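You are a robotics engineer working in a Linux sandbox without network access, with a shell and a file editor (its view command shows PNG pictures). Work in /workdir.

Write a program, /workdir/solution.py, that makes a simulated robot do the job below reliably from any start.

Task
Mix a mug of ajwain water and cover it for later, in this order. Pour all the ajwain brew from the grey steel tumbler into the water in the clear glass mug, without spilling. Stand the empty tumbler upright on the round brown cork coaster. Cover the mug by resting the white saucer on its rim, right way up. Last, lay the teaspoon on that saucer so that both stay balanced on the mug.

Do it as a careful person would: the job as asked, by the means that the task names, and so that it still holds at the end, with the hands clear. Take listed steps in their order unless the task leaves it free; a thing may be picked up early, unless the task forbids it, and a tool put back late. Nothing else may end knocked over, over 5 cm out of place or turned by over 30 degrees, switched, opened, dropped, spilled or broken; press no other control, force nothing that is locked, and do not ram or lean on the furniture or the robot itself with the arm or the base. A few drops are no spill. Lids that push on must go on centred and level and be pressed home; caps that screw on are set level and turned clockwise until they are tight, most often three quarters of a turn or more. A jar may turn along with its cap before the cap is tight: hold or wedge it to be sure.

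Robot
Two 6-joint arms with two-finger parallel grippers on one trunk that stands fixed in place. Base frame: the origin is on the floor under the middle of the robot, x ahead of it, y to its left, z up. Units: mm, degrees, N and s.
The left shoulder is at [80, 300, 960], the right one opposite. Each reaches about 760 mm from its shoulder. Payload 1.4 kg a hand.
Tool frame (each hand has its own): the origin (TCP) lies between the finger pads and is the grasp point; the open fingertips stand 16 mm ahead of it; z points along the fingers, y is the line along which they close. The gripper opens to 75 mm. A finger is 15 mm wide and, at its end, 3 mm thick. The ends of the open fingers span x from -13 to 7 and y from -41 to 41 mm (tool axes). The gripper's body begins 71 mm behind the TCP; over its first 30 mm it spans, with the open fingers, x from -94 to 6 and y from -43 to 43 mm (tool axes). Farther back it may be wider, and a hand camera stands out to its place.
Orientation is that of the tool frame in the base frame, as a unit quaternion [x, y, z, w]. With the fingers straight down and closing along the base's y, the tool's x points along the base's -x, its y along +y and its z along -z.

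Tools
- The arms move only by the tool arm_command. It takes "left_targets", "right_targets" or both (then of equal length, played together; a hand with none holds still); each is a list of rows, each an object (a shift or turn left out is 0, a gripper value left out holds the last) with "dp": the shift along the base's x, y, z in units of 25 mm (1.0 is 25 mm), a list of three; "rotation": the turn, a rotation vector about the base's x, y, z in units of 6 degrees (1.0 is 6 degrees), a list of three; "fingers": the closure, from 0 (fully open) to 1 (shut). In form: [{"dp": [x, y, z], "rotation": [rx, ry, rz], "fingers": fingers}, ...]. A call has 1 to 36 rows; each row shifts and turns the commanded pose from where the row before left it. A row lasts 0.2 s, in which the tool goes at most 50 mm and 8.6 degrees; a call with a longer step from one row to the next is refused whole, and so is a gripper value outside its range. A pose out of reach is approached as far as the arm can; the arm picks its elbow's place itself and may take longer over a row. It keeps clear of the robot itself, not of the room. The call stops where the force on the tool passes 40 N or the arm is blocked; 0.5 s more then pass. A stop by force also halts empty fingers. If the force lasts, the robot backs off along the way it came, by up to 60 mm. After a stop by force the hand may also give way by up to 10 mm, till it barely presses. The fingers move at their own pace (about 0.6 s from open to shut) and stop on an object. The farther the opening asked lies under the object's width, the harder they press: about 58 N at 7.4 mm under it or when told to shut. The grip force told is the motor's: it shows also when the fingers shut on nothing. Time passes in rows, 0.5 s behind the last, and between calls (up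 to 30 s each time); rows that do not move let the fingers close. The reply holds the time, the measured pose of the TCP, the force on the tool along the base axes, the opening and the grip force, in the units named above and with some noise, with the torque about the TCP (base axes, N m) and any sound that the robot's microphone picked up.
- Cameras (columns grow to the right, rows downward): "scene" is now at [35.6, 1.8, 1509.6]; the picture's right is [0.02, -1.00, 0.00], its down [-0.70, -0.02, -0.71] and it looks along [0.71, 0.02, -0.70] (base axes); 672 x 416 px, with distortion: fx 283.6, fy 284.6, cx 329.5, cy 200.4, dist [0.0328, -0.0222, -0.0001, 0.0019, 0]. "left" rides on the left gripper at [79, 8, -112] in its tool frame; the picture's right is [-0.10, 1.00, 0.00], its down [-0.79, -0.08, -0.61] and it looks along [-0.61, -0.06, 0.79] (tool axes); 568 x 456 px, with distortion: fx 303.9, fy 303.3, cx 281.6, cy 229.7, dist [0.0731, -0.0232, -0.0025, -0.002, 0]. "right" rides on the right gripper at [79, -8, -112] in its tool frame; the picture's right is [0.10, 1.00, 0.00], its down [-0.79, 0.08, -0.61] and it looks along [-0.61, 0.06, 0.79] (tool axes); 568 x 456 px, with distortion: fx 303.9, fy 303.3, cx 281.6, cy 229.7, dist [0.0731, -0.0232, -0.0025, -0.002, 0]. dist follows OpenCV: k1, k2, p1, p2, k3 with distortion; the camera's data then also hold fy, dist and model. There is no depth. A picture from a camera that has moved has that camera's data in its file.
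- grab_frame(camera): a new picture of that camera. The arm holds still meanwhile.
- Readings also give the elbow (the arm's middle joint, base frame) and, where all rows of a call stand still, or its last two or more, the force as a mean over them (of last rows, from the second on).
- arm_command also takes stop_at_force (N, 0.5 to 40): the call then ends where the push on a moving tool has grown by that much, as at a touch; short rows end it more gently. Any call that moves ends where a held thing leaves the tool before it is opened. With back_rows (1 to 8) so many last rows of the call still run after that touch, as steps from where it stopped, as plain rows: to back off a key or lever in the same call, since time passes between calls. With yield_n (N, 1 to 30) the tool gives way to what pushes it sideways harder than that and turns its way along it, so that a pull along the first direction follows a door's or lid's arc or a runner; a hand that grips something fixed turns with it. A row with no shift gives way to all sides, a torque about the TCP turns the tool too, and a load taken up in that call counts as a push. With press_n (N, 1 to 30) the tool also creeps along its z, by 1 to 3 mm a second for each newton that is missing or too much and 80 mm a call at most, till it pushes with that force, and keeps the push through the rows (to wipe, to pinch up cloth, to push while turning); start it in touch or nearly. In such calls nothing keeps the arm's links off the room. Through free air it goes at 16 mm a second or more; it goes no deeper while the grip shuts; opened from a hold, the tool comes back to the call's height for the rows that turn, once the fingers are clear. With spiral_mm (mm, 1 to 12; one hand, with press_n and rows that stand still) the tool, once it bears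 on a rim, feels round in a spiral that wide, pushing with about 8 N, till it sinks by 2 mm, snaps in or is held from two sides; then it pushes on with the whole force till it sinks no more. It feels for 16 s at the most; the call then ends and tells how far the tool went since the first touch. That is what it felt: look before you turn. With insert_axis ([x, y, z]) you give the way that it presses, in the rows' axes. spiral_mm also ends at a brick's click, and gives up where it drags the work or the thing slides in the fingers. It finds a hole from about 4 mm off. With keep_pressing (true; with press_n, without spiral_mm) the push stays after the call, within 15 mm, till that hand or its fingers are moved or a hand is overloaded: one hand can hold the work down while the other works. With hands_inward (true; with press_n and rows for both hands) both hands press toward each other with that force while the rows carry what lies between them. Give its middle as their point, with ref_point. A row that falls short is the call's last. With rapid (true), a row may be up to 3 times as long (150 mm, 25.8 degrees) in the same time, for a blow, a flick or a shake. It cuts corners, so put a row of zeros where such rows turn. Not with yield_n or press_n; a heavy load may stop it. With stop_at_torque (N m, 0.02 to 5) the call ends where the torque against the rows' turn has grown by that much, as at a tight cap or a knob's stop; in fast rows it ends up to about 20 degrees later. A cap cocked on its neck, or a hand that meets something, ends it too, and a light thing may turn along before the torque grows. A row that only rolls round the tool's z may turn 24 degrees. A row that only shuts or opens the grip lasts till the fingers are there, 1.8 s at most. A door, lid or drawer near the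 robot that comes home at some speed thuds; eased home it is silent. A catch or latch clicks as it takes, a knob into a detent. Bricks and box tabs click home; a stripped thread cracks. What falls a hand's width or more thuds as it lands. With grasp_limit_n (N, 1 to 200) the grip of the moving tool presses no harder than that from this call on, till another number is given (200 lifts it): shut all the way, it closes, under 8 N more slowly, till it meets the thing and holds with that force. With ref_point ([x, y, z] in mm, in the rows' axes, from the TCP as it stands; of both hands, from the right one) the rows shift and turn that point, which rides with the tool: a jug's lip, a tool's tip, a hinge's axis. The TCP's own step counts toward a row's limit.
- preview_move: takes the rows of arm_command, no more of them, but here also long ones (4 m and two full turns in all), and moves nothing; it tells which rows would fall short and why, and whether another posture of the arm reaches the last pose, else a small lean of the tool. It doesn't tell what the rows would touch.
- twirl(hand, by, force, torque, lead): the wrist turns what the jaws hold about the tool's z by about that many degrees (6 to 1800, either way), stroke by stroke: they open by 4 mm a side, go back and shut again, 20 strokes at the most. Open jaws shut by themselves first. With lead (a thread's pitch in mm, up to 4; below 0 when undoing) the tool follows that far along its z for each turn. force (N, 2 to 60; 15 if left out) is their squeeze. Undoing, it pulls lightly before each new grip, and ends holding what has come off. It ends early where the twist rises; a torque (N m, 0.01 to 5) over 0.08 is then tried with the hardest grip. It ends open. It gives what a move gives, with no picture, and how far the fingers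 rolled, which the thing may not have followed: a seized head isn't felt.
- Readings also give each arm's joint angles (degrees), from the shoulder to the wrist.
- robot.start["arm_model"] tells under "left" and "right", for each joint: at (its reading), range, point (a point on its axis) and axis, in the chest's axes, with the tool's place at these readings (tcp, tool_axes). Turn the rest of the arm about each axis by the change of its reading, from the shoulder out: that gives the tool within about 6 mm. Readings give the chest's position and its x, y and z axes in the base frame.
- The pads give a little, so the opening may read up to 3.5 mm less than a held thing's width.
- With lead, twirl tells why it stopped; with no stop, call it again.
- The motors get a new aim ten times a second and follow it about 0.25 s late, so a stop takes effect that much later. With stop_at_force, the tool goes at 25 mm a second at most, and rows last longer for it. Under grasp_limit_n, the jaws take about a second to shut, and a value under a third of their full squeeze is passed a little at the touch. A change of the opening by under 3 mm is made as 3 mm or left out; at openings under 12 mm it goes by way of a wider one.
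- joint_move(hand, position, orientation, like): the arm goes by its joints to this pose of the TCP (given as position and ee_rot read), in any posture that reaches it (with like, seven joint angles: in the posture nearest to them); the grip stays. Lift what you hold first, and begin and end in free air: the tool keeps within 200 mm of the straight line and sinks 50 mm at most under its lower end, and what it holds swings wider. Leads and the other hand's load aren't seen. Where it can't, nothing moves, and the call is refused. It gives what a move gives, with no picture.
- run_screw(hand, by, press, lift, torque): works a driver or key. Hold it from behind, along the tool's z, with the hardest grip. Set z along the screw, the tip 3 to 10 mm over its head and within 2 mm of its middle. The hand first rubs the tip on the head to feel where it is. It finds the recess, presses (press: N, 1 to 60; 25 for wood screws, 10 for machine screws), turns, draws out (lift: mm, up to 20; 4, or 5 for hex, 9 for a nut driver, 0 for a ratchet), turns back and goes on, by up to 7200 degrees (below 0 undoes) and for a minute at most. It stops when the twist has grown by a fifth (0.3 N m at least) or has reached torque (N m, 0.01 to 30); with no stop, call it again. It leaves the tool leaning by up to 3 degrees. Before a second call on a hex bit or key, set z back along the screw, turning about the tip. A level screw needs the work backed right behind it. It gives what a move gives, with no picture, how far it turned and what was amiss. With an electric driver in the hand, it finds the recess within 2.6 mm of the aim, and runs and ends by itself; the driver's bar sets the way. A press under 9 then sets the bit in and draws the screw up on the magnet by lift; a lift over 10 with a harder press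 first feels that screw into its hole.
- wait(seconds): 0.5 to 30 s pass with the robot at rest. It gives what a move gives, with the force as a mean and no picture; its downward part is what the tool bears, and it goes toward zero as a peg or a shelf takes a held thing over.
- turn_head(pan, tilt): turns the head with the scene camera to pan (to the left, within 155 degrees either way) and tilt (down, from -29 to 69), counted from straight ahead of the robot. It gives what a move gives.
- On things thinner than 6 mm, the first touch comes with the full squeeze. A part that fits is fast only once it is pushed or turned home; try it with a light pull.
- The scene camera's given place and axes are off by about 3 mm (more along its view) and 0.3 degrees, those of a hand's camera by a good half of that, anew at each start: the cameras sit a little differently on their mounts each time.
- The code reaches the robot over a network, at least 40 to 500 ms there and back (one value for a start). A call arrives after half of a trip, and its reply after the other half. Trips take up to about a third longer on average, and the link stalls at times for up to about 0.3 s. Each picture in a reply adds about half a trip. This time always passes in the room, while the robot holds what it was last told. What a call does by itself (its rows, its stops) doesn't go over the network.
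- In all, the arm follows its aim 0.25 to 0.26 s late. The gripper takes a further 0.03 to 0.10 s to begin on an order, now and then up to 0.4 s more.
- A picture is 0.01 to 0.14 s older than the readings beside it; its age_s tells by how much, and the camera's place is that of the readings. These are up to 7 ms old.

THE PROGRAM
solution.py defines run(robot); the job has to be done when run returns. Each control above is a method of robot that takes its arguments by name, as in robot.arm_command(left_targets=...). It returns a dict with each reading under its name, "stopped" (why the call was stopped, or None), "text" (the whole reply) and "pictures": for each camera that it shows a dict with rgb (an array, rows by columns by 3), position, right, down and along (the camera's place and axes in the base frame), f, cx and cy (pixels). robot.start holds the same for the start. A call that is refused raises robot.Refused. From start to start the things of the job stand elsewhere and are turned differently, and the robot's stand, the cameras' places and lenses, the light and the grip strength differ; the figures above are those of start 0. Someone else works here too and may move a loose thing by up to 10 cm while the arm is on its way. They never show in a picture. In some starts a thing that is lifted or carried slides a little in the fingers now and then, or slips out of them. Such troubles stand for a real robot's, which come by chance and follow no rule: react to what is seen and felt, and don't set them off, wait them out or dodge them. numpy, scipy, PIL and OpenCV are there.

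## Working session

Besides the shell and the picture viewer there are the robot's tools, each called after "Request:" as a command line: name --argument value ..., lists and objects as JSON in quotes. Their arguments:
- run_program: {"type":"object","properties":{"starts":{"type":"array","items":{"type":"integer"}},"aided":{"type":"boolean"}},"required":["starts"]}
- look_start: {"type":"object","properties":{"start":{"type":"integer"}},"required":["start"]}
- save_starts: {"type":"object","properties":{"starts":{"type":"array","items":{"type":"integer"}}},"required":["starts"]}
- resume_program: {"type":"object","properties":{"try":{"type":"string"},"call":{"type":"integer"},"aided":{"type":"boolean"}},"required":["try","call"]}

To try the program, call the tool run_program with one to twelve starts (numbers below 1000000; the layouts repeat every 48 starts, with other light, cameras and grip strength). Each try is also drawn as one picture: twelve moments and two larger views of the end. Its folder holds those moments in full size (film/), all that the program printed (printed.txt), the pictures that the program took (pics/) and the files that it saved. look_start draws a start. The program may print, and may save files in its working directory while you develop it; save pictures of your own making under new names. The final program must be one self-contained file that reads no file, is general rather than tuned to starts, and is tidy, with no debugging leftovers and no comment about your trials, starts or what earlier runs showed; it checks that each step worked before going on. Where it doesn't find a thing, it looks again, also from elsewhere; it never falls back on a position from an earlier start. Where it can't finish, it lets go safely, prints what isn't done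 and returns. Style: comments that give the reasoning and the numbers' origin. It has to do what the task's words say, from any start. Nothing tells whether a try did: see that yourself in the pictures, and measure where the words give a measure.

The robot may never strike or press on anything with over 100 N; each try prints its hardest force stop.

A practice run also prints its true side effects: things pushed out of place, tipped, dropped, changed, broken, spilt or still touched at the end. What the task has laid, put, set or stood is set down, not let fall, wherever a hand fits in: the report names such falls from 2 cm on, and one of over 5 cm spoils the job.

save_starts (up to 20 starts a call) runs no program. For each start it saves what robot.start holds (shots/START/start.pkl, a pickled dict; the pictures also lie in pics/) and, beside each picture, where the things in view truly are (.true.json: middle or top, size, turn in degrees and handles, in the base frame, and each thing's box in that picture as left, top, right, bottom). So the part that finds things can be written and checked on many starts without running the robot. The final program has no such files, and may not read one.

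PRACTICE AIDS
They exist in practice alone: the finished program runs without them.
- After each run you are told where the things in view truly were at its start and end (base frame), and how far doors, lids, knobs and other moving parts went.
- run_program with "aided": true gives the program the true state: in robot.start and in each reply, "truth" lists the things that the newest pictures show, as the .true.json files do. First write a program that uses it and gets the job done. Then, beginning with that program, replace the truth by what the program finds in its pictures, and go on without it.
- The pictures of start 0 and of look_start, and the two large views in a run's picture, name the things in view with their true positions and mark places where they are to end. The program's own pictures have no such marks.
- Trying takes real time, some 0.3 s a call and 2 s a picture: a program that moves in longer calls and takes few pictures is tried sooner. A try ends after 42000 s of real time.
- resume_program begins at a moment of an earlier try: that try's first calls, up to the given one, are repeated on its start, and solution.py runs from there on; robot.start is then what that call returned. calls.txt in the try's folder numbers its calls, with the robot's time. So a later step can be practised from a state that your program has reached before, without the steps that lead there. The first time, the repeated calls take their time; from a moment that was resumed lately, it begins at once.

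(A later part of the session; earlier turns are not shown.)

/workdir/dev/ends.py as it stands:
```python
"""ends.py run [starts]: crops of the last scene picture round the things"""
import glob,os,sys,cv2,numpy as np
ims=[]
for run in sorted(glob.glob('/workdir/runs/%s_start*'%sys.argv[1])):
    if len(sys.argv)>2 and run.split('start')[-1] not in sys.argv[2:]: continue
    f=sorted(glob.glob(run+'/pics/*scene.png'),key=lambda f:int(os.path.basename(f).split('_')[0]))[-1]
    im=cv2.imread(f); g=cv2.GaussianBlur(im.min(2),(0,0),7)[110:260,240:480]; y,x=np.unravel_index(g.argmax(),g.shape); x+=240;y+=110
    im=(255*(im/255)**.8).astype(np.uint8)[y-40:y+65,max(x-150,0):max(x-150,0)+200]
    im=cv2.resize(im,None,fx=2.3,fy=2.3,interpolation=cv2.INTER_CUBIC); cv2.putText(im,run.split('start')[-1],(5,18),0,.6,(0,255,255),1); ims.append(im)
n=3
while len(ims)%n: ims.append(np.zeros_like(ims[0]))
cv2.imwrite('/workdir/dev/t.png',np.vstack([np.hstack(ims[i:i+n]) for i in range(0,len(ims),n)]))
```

Request:
run_program --starts '[334,335,336,337,338,339,340,341,342,343,344,345]'

```text
start 334: the program ran to its end; ended at 370 s after 143 calls; force stops 0; side effects: none; picture: runs/055_start334/film.png
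truly, at the start (base frame, mm): steel tumbler middle [536.0, 89.0, 957.0], turned -52.0 degrees; glass mug middle [546.0, -144.0, 955.0], turned -67.0 degrees; coaster middle [724.0, -84.0, 913.0], turned 22.0 degrees; saucer middle [645.0, -369.0, 920.0], turned -135.0 degrees; rim of the glass mug top [540.0, -130.0, 1000.0], turned 101.0 degrees; teaspoon middle [389.0, -193.0, 918.0], turned -31.0 degrees; kitchen scale tare button middle [628.0, 309.0, 929.0], slid to -0.0 (shut 0.0, open 2.0); top drawer middle [572.0, 490.0, 779.0], slid to 0.0 (shut 0.0, open 475.0); kitchen scale middle [710.0, 370.0, 919.0], turned -86.0 degrees
truly, at the end (base frame, mm): steel tumbler middle [723.0, -85.0, 963.0], turned -46.0 degrees; glass mug middle [546.0, -144.0, 955.0], turned -67.0 degrees; coaster middle [724.0, -84.0, 913.0], turned 22.0 degrees; saucer middle [539.0, -130.0, 1008.0], turned -109.0 degrees; rim of the glass mug top [540.0, -130.0, 1000.0], turned 101.0 degrees; teaspoon middle [517.0, -138.0, 1020.0], turned 20.0 degrees; top drawer middle [572.0, 490.0, 779.0], slid to 0.0 (shut 0.0, open 475.0)
truly, parts that move: kitchen scale tare button slides from 0 (shut) to 2 (open) mm: -0 at the start, -0 to -0 on the way, -0 at the end; top drawer slides from 0 (shut) to 475 (open) mm: 0 at the start, 0 to 0 on the way, 0 at the end; grinder dial turns from 0 (shut) to 144 (open) degrees: 0 at the start, 0 to 0 on the way, 0 at the end; kettle switch turns from 0 (shut) to 14 (open) degrees: 0 at the start, 0 to 0 on the way, 0 at the end; kettle lid turns from 0 (shut) to 82 (open) degrees: -0 at the start, -0 to -0 on the way, -0 at the end
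Done.

start 335: the program ran to its end; ended at 366 s after 164 calls; force stops 0; side effects: none; picture: runs/055_start335/film.png
truly, at the start (base frame, mm): steel tumbler middle [453.0, 62.0, 957.0], turned 3.0 degrees; glass mug middle [681.0, -19.0, 955.0], turned 163.0 degrees; coaster middle [677.0, 246.0, 913.0], turned -163.0 degrees; saucer middle [668.0, -257.0, 920.0], turned -85.0 degrees; rim of the glass mug top [695.0, -23.0, 1000.0], turned -29.0 degrees; teaspoon middle [415.0, -160.0, 918.0], turned 78.0 degrees; kitchen scale tare button middle [628.0, 409.0, 929.0], slid to -0.0 (shut 0.0, open 2.0)
truly, at the end (base frame, mm): steel tumbler middle [679.0, 247.0, 963.0], turned 5.0 degrees; glass mug middle [681.0, -19.0, 955.0], turned 163.0 degrees; coaster middle [677.0, 246.0, 913.0], turned -163.0 degrees; saucer middle [696.0, -22.0, 1008.0], turned -65.0 degrees; rim of the glass mug top [695.0, -23.0, 1000.0], turned -29.0 degrees; teaspoon middle [665.0, -38.0, 1018.0], turned 23.0 degrees; kitchen scale tare button middle [628.0, 409.0, 929.0], slid to -0.0 (shut 0.0, open 2.0)
truly, parts that move: kitchen scale tare button slides from 0 (shut) to 2 (open) mm: -0 at the start, -0 to -0 on the way, -0 at the end; grinder dial turns from 0 (shut) to 144 (open) degrees: 0 at the start, 0 to 0 on the way, 0 at the end; kettle switch turns from 0 (shut) to 14 (open) degrees: 0 at the start, 0 to 0 on the way, 0 at the end; kettle lid turns from 0 (shut) to 82 (open) degrees: -0 at the start, -0 to -0 on the way, -0 at the end; top drawer slides from 0 (shut) to 475 (open) mm: 0 at the start, 0 to 0 on the way, 0 at the end; left counter cupboard door turns from 0 (shut) to 108 (open) degrees: 0 at the start,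 0 to 0 on the way, 0 at the end; timer dial turns from 0 (shut) to 355 (open) degrees: 0 at the start, 0 to 0 on the way, 0 at the end; narrow unit drawer slides from 0 (shut) to 475 (open) mm: 0 at the start, 0 to 0 on the way, 0 at the end
Done.

start 336: the program ran to its end; ended at 435 s after 183 calls; force stops 0; side effects: none; picture: runs/055_start336/film.png
truly, at the start (base frame, mm): steel tumbler middle [496.0, 105.0, 957.0], turned -104.0 degrees; glass mug middle [638.0, -82.0, 955.0], turned 169.0 degrees; coaster middle [643.0, 210.0, 913.0], turned -127.0 degrees; saucer middle [598.0, -252.0, 920.0], turned -147.0 degrees; rim of the glass mug top [653.0, -85.0, 1000.0], turned -23.0 degrees; teaspoon middle [401.0, -230.0, 918.0], turned 153.0 degrees; kitchen scale tare button middle [628.0, 409.0, 929.0], slid to -0.0 (shut 0.0, open 2.0)
truly, at the end (base frame, mm): steel tumbler middle [646.0, 211.0, 963.0], turned -105.0 degrees; glass mug middle [639.0, -82.0, 955.0], turned 169.0 degrees; coaster middle [643.0, 210.0, 913.0], turned -127.0 degrees; saucer middle [652.0, -83.0, 1008.0], turned -157.0 degrees; rim of the glass mug top [653.0, -85.0, 1000.0], turned -23.0 degrees; teaspoon middle [653.0, -82.0, 1023.0], turned -159.0 degrees; kitchen scale tare button middle [628.0, 409.0, 929.0], slid to -0.0 (shut 0.0, open 2.0); top drawer middle [572.0, 590.0, 779.0], slid to 0.0 (shut 0.0, open 475.0)
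truly, parts that move: kitchen scale tare button slides from 0 (shut) to 2 (open) mm: -0 at the start, -0 to -0 on the way, -0 at the end; grinder dial turns from 0 (shut) to 144 (open) degrees: 0 at the start, 0 to 0 on the way, 0 at the end; kettle switch turns from 0 (shut) to 14 (open) degrees: 0 at the start, 0 to 0 on the way, 0 at the end; top drawer slides from 0 (shut) to 475 (open) mm: 0 at the start, 0 to 0 on the way, 0 at the end; kettle lid turns from 0 (shut) to 82 (open) degrees: -0 at the start, -0 to -0 on the way, -0 at the end; timer dial turns from 0 (shut) to 355 (open) degrees: 0 at the start, 0 to 0 on the way, 0 at the end; narrow unit drawer slides from 0 (shut) to 475 (open) mm: 0 at the start, 0 to 0 on the way, 0 at the end; induction plate heat dial turns from 210 (shut) to 0 (open) degrees: 210 at the start, 210 to 210 on the way, 210 at the end
Done.

start 337: the program ran to its end; ended at 344 s after 158 calls; force stops 0; side effects: none; picture: runs/055_start337/film.png
truly, at the start (base frame, mm): steel tumbler middle [575.0, 161.0, 957.0], turned 64.0 degrees; glass mug middle [635.0, -100.0, 955.0], turned 0.0 degrees; coaster middle [614.0, 31.0, 913.0], turned 25.0 degrees; saucer middle [700.0, -259.0, 920.0], turned 120.0 degrees; rim of the glass mug top [620.0, -100.0, 1000.0], turned 168.0 degrees; teaspoon middle [470.0, -80.0, 918.0], turned 120.0 degrees; kitchen scale tare button middle [678.0, 359.0, 929.0], slid to -0.0 (shut 0.0, open 2.0); right counter cupboard door middle [424.0, -359.0, 511.0], turned to 0.0 degrees (shut 0.0, open 108.0); top drawer middle [622.0, 540.0, 779.0], slid to 0.0 (shut 0.0, open 475.0)
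truly, at the end (base frame, mm): steel tumbler middle [616.0, 34.0, 963.0], turned 14.0 degrees; glass mug middle [635.0, -100.0, 955.0], turned 0.0 degrees; coaster middle [614.0, 31.0, 913.0], turned 25.0 degrees; saucer middle [617.0, -99.0, 1008.0], turned 137.0 degrees; rim of the glass mug top [620.0, -100.0, 1000.0], turned 168.0 degrees; teaspoon middle [627.0, -106.0, 1021.0], turned 144.0 degrees
truly, parts that move: kitchen scale tare button slides from 0 (shut) to 2 (open) mm: -0 at the start, -0 to -0 on the way, -0 at the end; right counter cupboard door turns from 0 (shut) to 108 (open) degrees: 0 at the start, 0 to 0 on the way, 0 at the end; top drawer slides from 0 (shut) to 475 (open) mm: 0 at the start, 0 to 0 on the way, 0 at the end; grinder dial turns from 0 (shut) to 144 (open) degrees: 0 at the start, 0 to 0 on the way, 0 at the end; kettle switch turns from 0 (shut) to 14 (open) degrees: 0 at the start, 0 to 0 on the way, 0 at the end; kettle lid turns from 0 (shut) to 82 (open) degrees: -0 at the start, -0 to -0 on the way, -0 at the end; left counter cupboard door turns from 0 (shut) to 108 (open) degrees: 0 at the start, 0 to 0 on the way, 0 at the end
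Done.

start 338: the program ran to its end; ended at 345 s after 146 calls; force stops 0; side effects: none; picture: runs/055_start338/film.png
truly, at the start (base frame, mm): steel tumbler middle [456.0, 103.0, 957.0], turned -33.0 degrees; glass mug middle [614.0, 52.0, 955.0], turned 166.0 degrees; coaster middle [687.0, 206.0, 913.0], turned -61.0 degrees; saucer middle [633.0, -233.0, 920.0], turned 139.0 degrees; rim of the glass mug top [629.0, 48.0, 1000.0], turned -26.0 degrees; teaspoon middle [377.0, -146.0, 918.0], turned -58.0 degrees; narrow unit drawer middle [574.0, -610.0, 781.0], slid to 0.0 (shut 0.0, open 475.0)
truly, at the end (base frame, mm): steel tumbler middle [690.0, 207.0, 963.0], turned -19.0 degrees; glass mug middle [614.0, 52.0, 955.0], turned 166.0 degrees; coaster middle [687.0, 206.0, 913.0], turned -61.0 degrees; saucer middle [628.0, 49.0, 1008.0], turned 163.0 degrees; rim of the glass mug top [629.0, 48.0, 1000.0], turned -26.0 degrees; teaspoon middle [609.0, 60.0, 1020.0], turned -24.0 degrees; kitchen scale tare button middle [628.0, 509.0, 929.0], slid to -0.0 (shut 0.0, open 2.0)
truly, parts that move: narrow unit drawer slides from 0 (shut) to 475 (open) mm: 0 at the start, 0 to 0 on the way, 0 at the end; kitchen scale tare button slides from 0 (shut) to 2 (open) mm: -0 at the start, -0 to -0 on the way, -0 at the end; grinder dial turns from 0 (shut) to 144 (open) degrees: 0 at the start, 0 to 0 on the way, 0 at the end; kettle switch turns from 0 (shut) to 14 (open) degrees: 0 at the start, 0 to 0 on the way, 0 at the end; kettle lid turns from 0 (shut) to 82 (open) degrees: -0 at the start, -0 to -0 on the way, -0 at the end; induction plate heat dial turns from 210 (shut) to 0 (open) degrees: 210 at the start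, 210 to 210 on the way, 210 at the end; right counter cupboard door turns from 0 (shut) to 108 (open) degrees: 0 at the start, 0 to 0 on the way, 0 at the end
Done.

start 339: the program ran to its end; ended at 305 s after 139 calls; force stops 0; side effects: none; picture: runs/055_start339/film.png
truly, at the start (base frame, mm): steel tumbler middle [408.0, 154.0, 957.0], turned -113.0 degrees; glass mug middle [680.0, 27.0, 955.0], turned 13.0 degrees; coaster middle [606.0, 144.0, 913.0], turned 85.0 degrees; saucer middle [595.0, -201.0, 920.0], turned -140.0 degrees; rim of the glass mug top [665.0, 24.0, 1000.0], turned -179.0 degrees; teaspoon middle [395.0, -204.0, 918.0], turned 5.0 degrees; kitchen scale tare button middle [628.0, 409.0, 929.0], slid to -0.0 (shut 0.0, open 2.0)
truly, at the end (base frame, mm): steel tumbler middle [607.0, 145.0, 963.0], turned -106.0 degrees; glass mug middle [680.0, 27.0, 955.0], turned 13.0 degrees; coaster middle [606.0, 144.0, 913.0], turned 85.0 degrees; saucer middle [666.0, 27.0, 1008.0], turned -119.0 degrees; rim of the glass mug top [665.0, 24.0, 1000.0], turned -179.0 degrees; teaspoon middle [634.0, 5.0, 1017.0], turned 29.0 degrees; kitchen scale tare button middle [628.0, 409.0, 929.0], slid to -0.0 (shut 0.0, open 2.0)
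truly, parts that move: kitchen scale tare button slides from 0 (shut) to 2 (open) mm: -0 at the start, -0 to -0 on the way, -0 at the end; grinder dial turns from 0 (shut) to 144 (open) degrees: 0 at the start, 0 to 0 on the way, 0 at the end; kettle switch turns from 0 (shut) to 14 (open) degrees: 0 at the start, 0 to 0 on the way, 0 at the end; kettle lid turns from 0 (shut) to 82 (open) degrees: -0 at the start, -0 to -0 on the way, -0 at the end; left counter cupboard door turns from 0 (shut) to 108 (open) degrees: 0 at the start, 0 to 0 on the way, 0 at the end; top drawer slides from 0 (shut) to 475 (open) mm: 0 at the start, 0 to 0 on the way, 0 at the end; right counter cupboard door turns from 0 (shut) to 108 (open) degrees: 0 at the start, 0 to 0 on the way, 0 at the end
Done.

start 340: the program ran to its end; ended at 325 s after 151 calls; force stops 0; side effects: none; picture: runs/055_start340/film.png
truly, at the start (base frame, mm): steel tumbler middle [428.0, 152.0, 957.0], turned 124.0 degrees; glass mug middle [655.0, -23.0, 955.0], turned 28.0 degrees; coaster middle [664.0, 216.0, 913.0], turned 126.0 degrees; saucer middle [607.0, -266.0, 920.0], turned -125.0 degrees; rim of the glass mug top [642.0, -30.0, 1000.0], turned -164.0 degrees; teaspoon middle [431.0, -40.0, 918.0], turned -24.0 degrees; kitchen scale tare button middle [628.0, 409.0, 929.0], slid to -0.0 (shut 0.0, open 2.0)
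truly, at the end (base frame, mm): steel tumbler middle [664.0, 218.0, 963.0], turned 136.0 degrees; glass mug middle [655.0, -23.0, 955.0], turned 28.0 degrees; coaster middle [664.0, 216.0, 913.0], turned 126.0 degrees; saucer middle [642.0, -30.0, 1008.0], turned -94.0 degrees; rim of the glass mug top [642.0, -30.0, 1000.0], turned -164.0 degrees; teaspoon middle [629.0, -36.0, 1021.0], turned 25.0 degrees
truly, parts that move: kitchen scale tare button slides from 0 (shut) to 2 (open) mm: -0 at the start, -0 to -0 on the way, -0 at the end; grinder dial turns from 0 (shut) to 144 (open) degrees: 0 at the start, 0 to 0 on the way, 0 at the end; kettle switch turns from 0 (shut) to 14 (open) degrees: 0 at the start, 0 to 0 on the way, 0 at the end; top drawer slides from 0 (shut) to 475 (open) mm: 0 at the start, 0 to 0 on the way, 0 at the end; kettle lid turns from 0 (shut) to 82 (open) degrees: -0 at the start, -0 to -0 on the way, -0 at the end; left counter cupboard door turns from 0 (shut) to 108 (open) degrees: 0 at the start, 0 to 0 on the way, 0 at the end; timer dial turns from 0 (shut) to 355 (open) degrees: 0 at the start, 0 to 0 on the way, 0 at the end; narrow unit drawer slides from 0 (shut) to 475 (open) mm: 0 at the start, 0 to 0 on the way, 0 at the end
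Done.

start 341: the program ran to its end; ended at 322 s after 151 calls; force stops 0; side effects: none; picture: runs/055_start341/film.png
truly, at the start (base frame, mm): steel tumbler middle [515.0, 276.0, 957.0], turned -23.0 degrees; glass mug middle [539.0, 17.0, 955.0], turned -169.0 degrees; coaster middle [689.0, 156.0, 913.0], turned -38.0 degrees; saucer middle [644.0, -175.0, 920.0], turned 154.0 degrees; rim of the glass mug top [554.0, 20.0, 1000.0], turned -1.0 degrees; teaspoon middle [387.0, -122.0, 918.0], turned -179.0 degrees; narrow unit drawer middle [574.0, -610.0, 781.0], slid to 0.0 (shut 0.0, open 475.0)
truly, at the end (base frame, mm): steel tumbler middle [691.0, 157.0, 963.0], turned -32.0 degrees; glass mug middle [539.0, 17.0, 955.0], turned -170.0 degrees; coaster middle [689.0, 156.0, 913.0], turned -38.0 degrees; saucer middle [555.0, 21.0, 1008.0], turned 179.0 degrees; rim of the glass mug top [554.0, 20.0, 1000.0], turned -2.0 degrees; teaspoon middle [551.0, 19.0, 1023.0], turned -147.0 degrees; kitchen scale tare button middle [628.0, 509.0, 929.0], slid to -0.0 (shut 0.0, open 2.0)
truly, parts that move: narrow unit drawer slides from 0 (shut) to 475 (open) mm: 0 at the start, 0 to 0 on the way, 0 at the end; kitchen scale tare button slides from 0 (shut) to 2 (open) mm: -0 at the start, -0 to -0 on the way, -0 at the end; grinder dial turns from 0 (shut) to 144 (open) degrees: 0 at the start, 0 to 0 on the way, 0 at the end; kettle switch turns from 0 (shut) to 14 (open) degrees: 0 at the start, 0 to 0 on the way, 0 at the end; kettle lid turns from 0 (shut) to 82 (open) degrees: -0 at the start, -0 to -0 on the way, -0 at the end; induction plate heat dial turns from 210 (shut) to 0 (open) degrees: 210 at the start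, 210 to 210 on the way, 210 at the end; right counter cupboard door turns from 0 (shut) to 108 (open) degrees: 0 at the start, 0 to 0 on the way, 0 at the end
Done.

start 342: the program ran to its end; ended at 364 s after 147 calls; force stops 0; side effects: none; picture: runs/055_start342/film.png
truly, at the start (base frame, mm): steel tumbler middle [616.0, -77.0, 957.0], turned 101.0 degrees; glass mug middle [680.0, -205.0, 955.0], turned -107.0 degrees; coaster middle [754.0, -43.0, 913.0], turned -179.0 degrees; saucer middle [684.0, -387.0, 920.0], turned 16.0 degrees; rim of the glass mug top [685.0, -191.0, 1000.0], turned 61.0 degrees; teaspoon middle [427.0, -268.0, 918.0], turned -105.0 degrees; top drawer middle [622.0, 440.0, 779.0], slid to 0.0 (shut 0.0, open 475.0); kitchen scale tare button middle [678.0, 259.0, 929.0], slid to -0.0 (shut 0.0, open 2.0); right counter cupboard door middle [424.0, -459.0, 511.0], turned to 0.0 degrees (shut 0.0, open 108.0); second drawer middle [622.0, 440.0, 635.0], slid to 0.0 (shut 0.0, open 475.0)
truly, at the end (base frame, mm): steel tumbler middle [741.0, -42.0, 963.0], turned 114.0 degrees; glass mug middle [680.0, -205.0, 955.0], turned -107.0 degrees; coaster middle [754.0, -43.0, 913.0], turned -179.0 degrees; saucer middle [686.0, -189.0, 1008.0], turned 36.0 degrees; rim of the glass mug top [685.0, -191.0, 1000.0], turned 61.0 degrees; teaspoon middle [690.0, -187.0, 1022.0], turned -168.0 degrees
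truly, parts that move: top drawer slides from 0 (shut) to 475 (open) mm: 0 at the start, 0 to 0 on the way, 0 at the end; kitchen scale tare button slides from 0 (shut) to 2 (open) mm: -0 at the start, -0 to -0 on the way, -0 at the end; right counter cupboard door turns from 0 (shut) to 108 (open) degrees: 0 at the start, 0 to 0 on the way, 0 at the end; second drawer slides from 0 (shut) to 475 (open) mm: 0 at the start, 0 to 0 on the way, 0 at the end; grinder dial turns from 0 (shut) to 144 (open) degrees: 0 at the start, 0 to 0 on the way, 0 at the end; kettle switch turns from 0 (shut) to 14 (open) degrees: 0 at the start, 0 to 0 on the way, 0 at the end; kettle lid turns from 0 (shut) to 82 (open) degrees: -0 at the start, -0 to -0 on the way, -0 at the end
Done.

start 343: the program ran to its end; ended at 347 s after 149 calls; force stops 0; side effects: none; picture: runs/055_start343/film.png
truly, at the start (base frame, mm): steel tumbler middle [486.0, -29.0, 957.0], turned -5.0 degrees; glass mug middle [669.0, -124.0, 955.0], turned 155.0 degrees; coaster middle [670.0, 22.0, 913.0], turned 107.0 degrees; saucer middle [702.0, -365.0, 920.0], turned 71.0 degrees; rim of the glass mug top [683.0, -130.0, 1000.0], turned -37.0 degrees; teaspoon middle [506.0, -356.0, 918.0], turned 46.0 degrees; kitchen scale tare button middle [628.0, 309.0, 929.0], slid to -0.0 (shut 0.0, open 2.0); top drawer middle [572.0, 490.0, 779.0], slid to 0.0 (shut 0.0, open 475.0); kitchen scale middle [710.0, 370.0, 919.0], turned -86.0 degrees
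truly, at the end (base frame, mm): steel tumbler middle [676.0, 24.0, 963.0], turned -16.0 degrees; glass mug middle [670.0, -124.0, 955.0], turned 155.0 degrees; coaster middle [670.0, 22.0, 913.0], turned 107.0 degrees; saucer middle [682.0, -130.0, 1008.0], turned 72.0 degrees; rim of the glass mug top [683.0, -130.0, 1000.0], turned -37.0 degrees; teaspoon middle [657.0, -139.0, 1019.0], turned 14.0 degrees
truly, parts that move: kitchen scale tare button slides from 0 (shut) to 2 (open) mm: -0 at the start, -0 to -0 on the way, -0 at the end; top drawer slides from 0 (shut) to 475 (open) mm: 0 at the start, 0 to 0 on the way, 0 at the end; grinder dial turns from 0 (shut) to 144 (open) degrees: 0 at the start, 0 to 0 on the way, 0 at the end; kettle switch turns from 0 (shut) to 14 (open) degrees: 0 at the start, 0 to 0 on the way, 0 at the end; kettle lid turns from 0 (shut) to 82 (open) degrees: -0 at the start, -0 to -0 on the way, -0 at the end; left counter cupboard door turns from 0 (shut) to 108 (open) degrees: 0 at the start, 0 to 0 on the way, 0 at the end; right counter cupboard door turns from 0 (shut) to 108 (open) degrees: 0 at the start, 0 to 0 on the way, 0 at the end
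Done.

start 344: the program ran to its end; ended at 508 s after 194 calls; force stops 0; side effects: none; picture: runs/055_start344/film.png
truly, at the start (base frame, mm): steel tumbler middle [510.0, 129.0, 957.0], turned 6.0 degrees; glass mug middle [473.0, -16.0, 955.0], turned 77.0 degrees; coaster middle [653.0, 157.0, 913.0], turned 40.0 degrees; saucer middle [626.0, -236.0, 920.0], turned -55.0 degrees; rim of the glass mug top [470.0, -31.0, 1000.0], turned -115.0 degrees; teaspoon middle [434.0, -175.0, 918.0], turned 141.0 degrees; kitchen scale tare button middle [628.0, 409.0, 929.0], slid to -0.0 (shut 0.0, open 2.0); kitchen scale middle [710.0, 470.0, 919.0], turned -86.0 degrees
truly, at the end (base frame, mm): steel tumbler middle [656.0, 157.0, 963.0], turned 14.0 degrees; glass mug middle [473.0, -16.0, 955.0], turned 77.0 degrees; coaster middle [653.0, 157.0, 913.0], turned 40.0 degrees; saucer middle [470.0, -32.0, 1008.0], turned -49.0 degrees; rim of the glass mug top [470.0, -31.0, 1000.0], turned -115.0 degrees; teaspoon middle [470.0, -29.0, 1022.0], turned -148.0 degrees; kitchen scale tare button middle [628.0, 409.0, 929.0], slid to -0.0 (shut 0.0, open 2.0)
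truly, parts that move: kitchen scale tare button slides from 0 (shut) to 2 (open) mm: -0 at the start, -0 to -0 on the way, -0 at the end; grinder dial turns from 0 (shut) to 144 (open) degrees: 0 at the start, 0 to 0 on the way, 0 at the end; top drawer slides from 0 (shut) to 475 (open) mm: 0 at the start, 0 to 0 on the way, 0 at the end; kettle switch turns from 0 (shut) to 14 (open) degrees: 0 at the start, 0 to 0 on the way, 0 at the end; kettle lid turns from 0 (shut) to 82 (open) degrees: -0 at the start, -0 to -0 on the way, -0 at the end; right counter cupboard door turns from 0 (shut) to 108 (open) degrees: 0 at the start, 0 to 0 on the way, 0 at the end
Done.

start 345: the program ran to its end; ended at 351 s after 153 calls; force stops 0; side effects: none; picture: runs/055_start345/film.png
truly, at the start (base frame, mm): steel tumbler middle [488.0, 124.0, 957.0], turned 9.0 degrees; glass mug middle [615.0, -48.0, 955.0], turned 100.0 degrees; coaster middle [717.0, 264.0, 913.0], turned -173.0 degrees; saucer middle [704.0, -244.0, 920.0], turned -28.0 degrees; rim of the glass mug top [618.0, -63.0, 1000.0], turned -92.0 degrees; teaspoon middle [502.0, -109.0, 918.0], turned 69.0 degrees; right counter cupboard door middle [424.0, -259.0, 511.0], turned to 0.0 degrees (shut 0.0, open 108.0); kitchen scale tare button middle [678.0, 459.0, 929.0], slid to -0.0 (shut 0.0, open 2.0); left counter cupboard door middle [424.0, 139.0, 511.0], turned to 0.0 degrees (shut 0.0, open 108.0)
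truly, at the end (base frame, mm): steel tumbler middle [715.0, 265.0, 963.0], turned 37.0 degrees; glass mug middle [616.0, -48.0, 955.0], turned 100.0 degrees; coaster middle [717.0, 264.0, 913.0], turned -173.0 degrees; saucer middle [618.0, -63.0, 1008.0], turned -7.0 degrees; rim of the glass mug top [618.0, -63.0, 1000.0], turned -92.0 degrees; teaspoon middle [603.0, -66.0, 1021.0], turned 23.0 degrees
truly, parts that move: right counter cupboard door turns from 0 (shut) to 108 (open) degrees: 0 at the start, 0 to 0 on the way, 0 at the end; kitchen scale tare button slides from 0 (shut) to 2 (open) mm: -0 at the start, -0 to -0 on the way, -0 at the end; left counter cupboard door turns from 0 (shut) to 108 (open) degrees: 0 at the start, 0 to 0 on the way, 0 at the end; grinder dial turns from 0 (shut) to 144 (open) degrees: 0 at the start, 0 to 0 on the way, 0 at the end; kettle switch turns from 0 (shut) to 14 (open) degrees: 0 at the start, 0 to 0 on the way, 0 at the end; kettle lid turns from 0 (shut) to 82 (open) degrees: -0 at the start, -0 to -0 on the way, -0 at the end; top drawer slides from 0 (shut) to 475 (open) mm: 0 at the start, 0 to 0 on the way, 0 at the end; timer dial turns from 0 (shut) to 355 (open) degrees: 0 at the start, 0 to 0 on the way, 0 at the end
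Done.
```

```bash
cd /workdir/dev; python ends.py 055; cd ..; cat runs/055_start*/printed.txt | sort | uniq -c; for d in runs/055_start*; do cmp -s $d/solution.py solution.py || echo differs $d; done; ls runs/055_start339/film
```

```text
     12 Done.
00_0s.png
01_20s.png
02_65s.png
03_78s.png
04_105s.png
05_135s.png
06_187s.png
07_212s.png
08_256s.png
09_299s.png
10_305s.png
11_305s.png
```

View /workdir/dev/t.png

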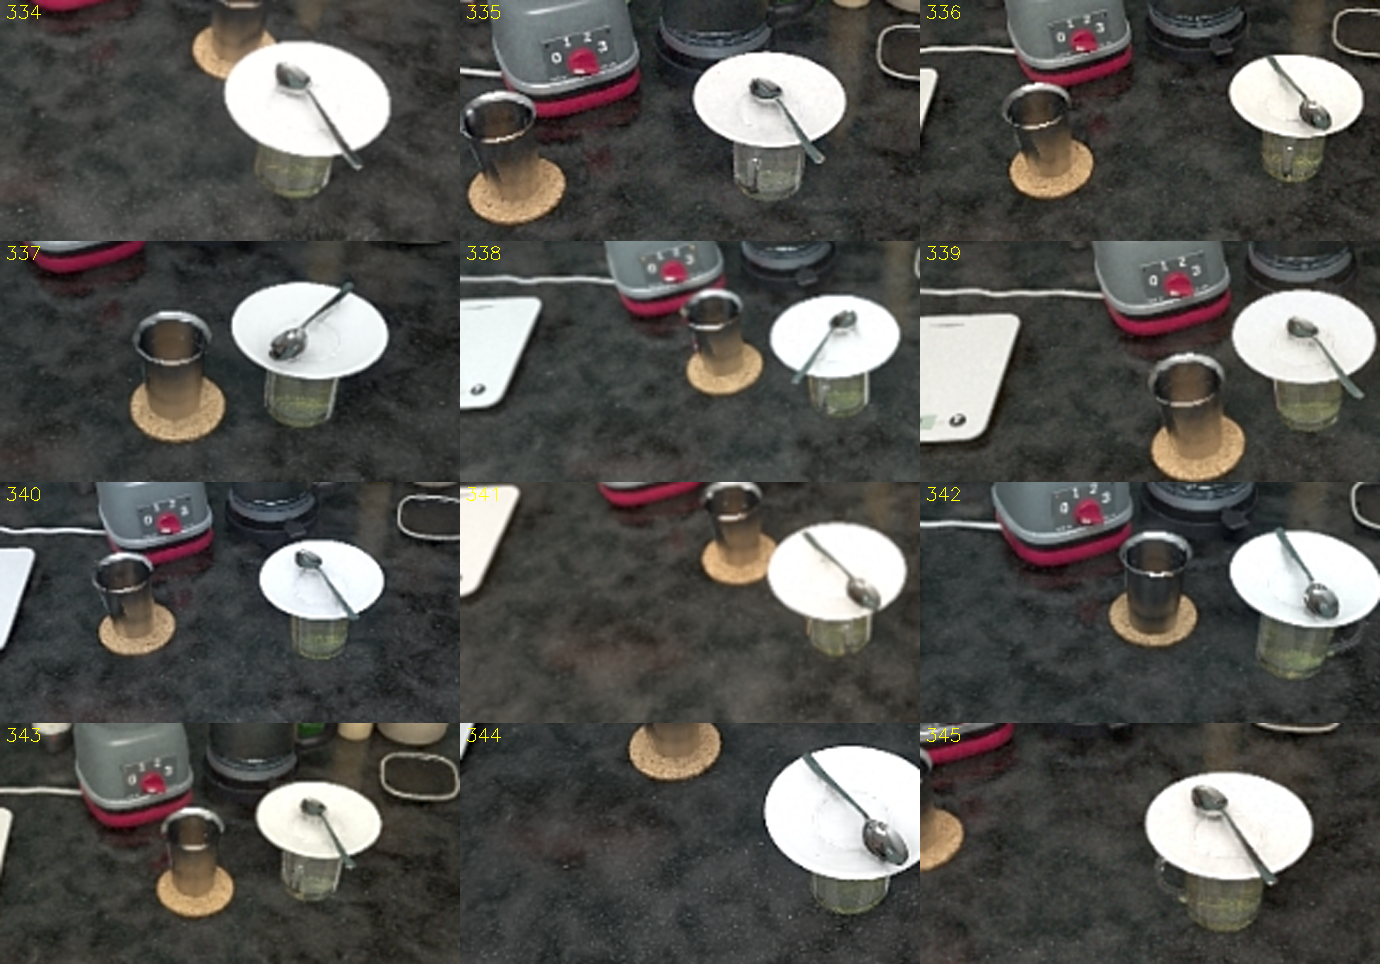

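View /workdir/runs/055_start339/film.png

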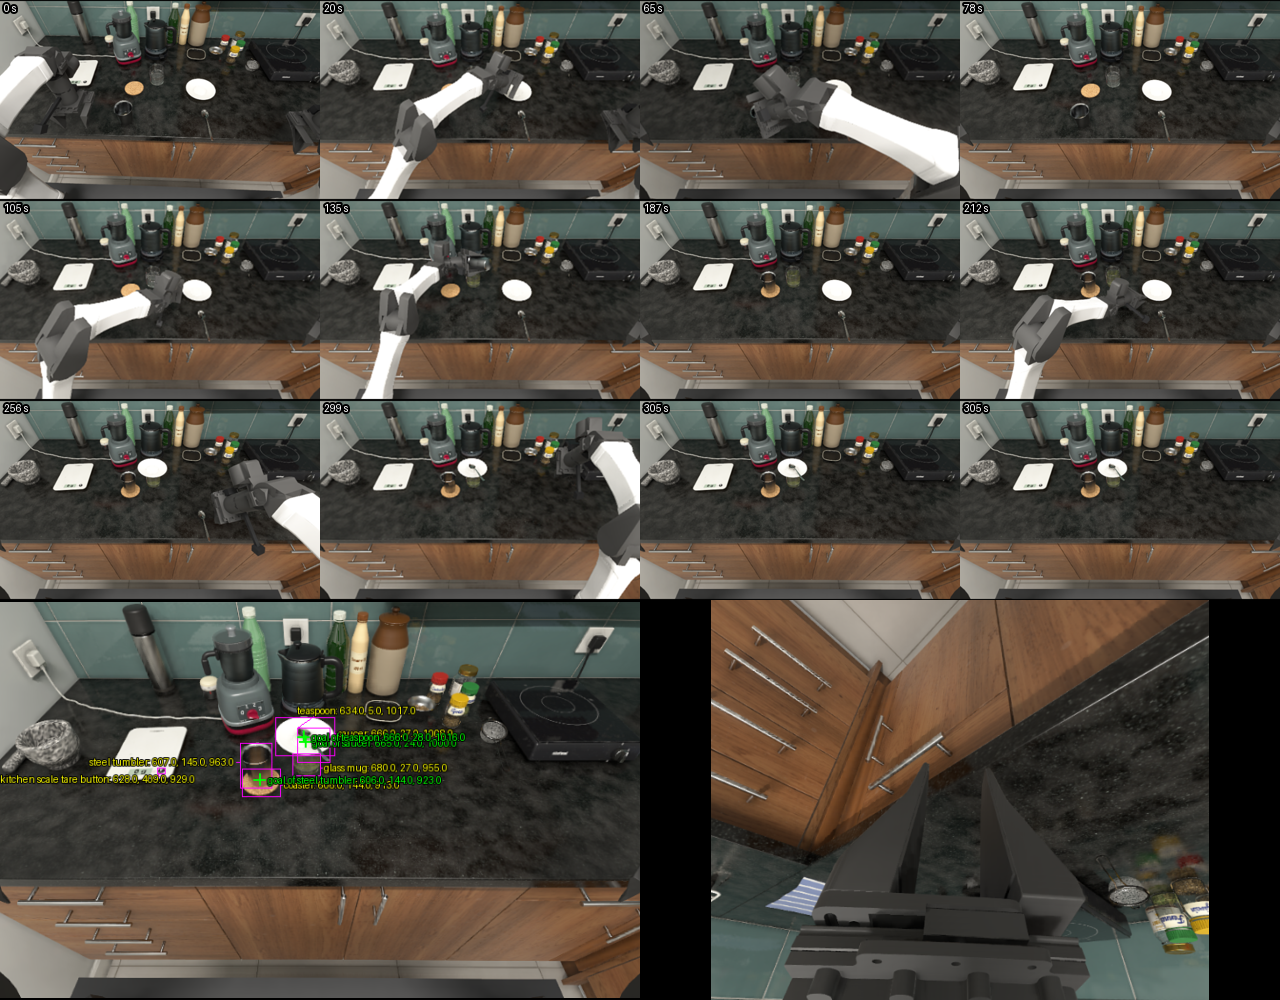

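```bash
cd /workdir; python - <<'E'
import glob,os,cv2,numpy as np
rows=[]
for s in (335,336,344):
    fs=sorted((f for f in glob.glob(f'runs/055_start{s}/pics/*.png') if not f.endswith('scene.png') and not os.path.basename(f).startswith('000')),key=lambda f:int(os.path.basename(f).split('_')[0]))[8:]
    ims=[]
    for f in fs[:36]:
        im=cv2.imread(f); im=(255*(im/255)**.75).astype(np.uint8)[::-1,::-1]; im=cv2.resize(im,(190,152),interpolation=cv2.INTER_AREA)
        cv2.putText(im,'%d %s'%(s,os.path.basename(f)[:5]),(3,12),0,.4,(0,255,255),1); ims.append(im)
    while len(ims)%12: ims.append(np.zeros_like(ims[0]))
    rows+=[np.hstack(ims[i:i+12]) for i in range(0,len(ims),12)]
cv2.imwrite('dev/t.png',np.vstack(rows))
E
```

```text
(no output)
```

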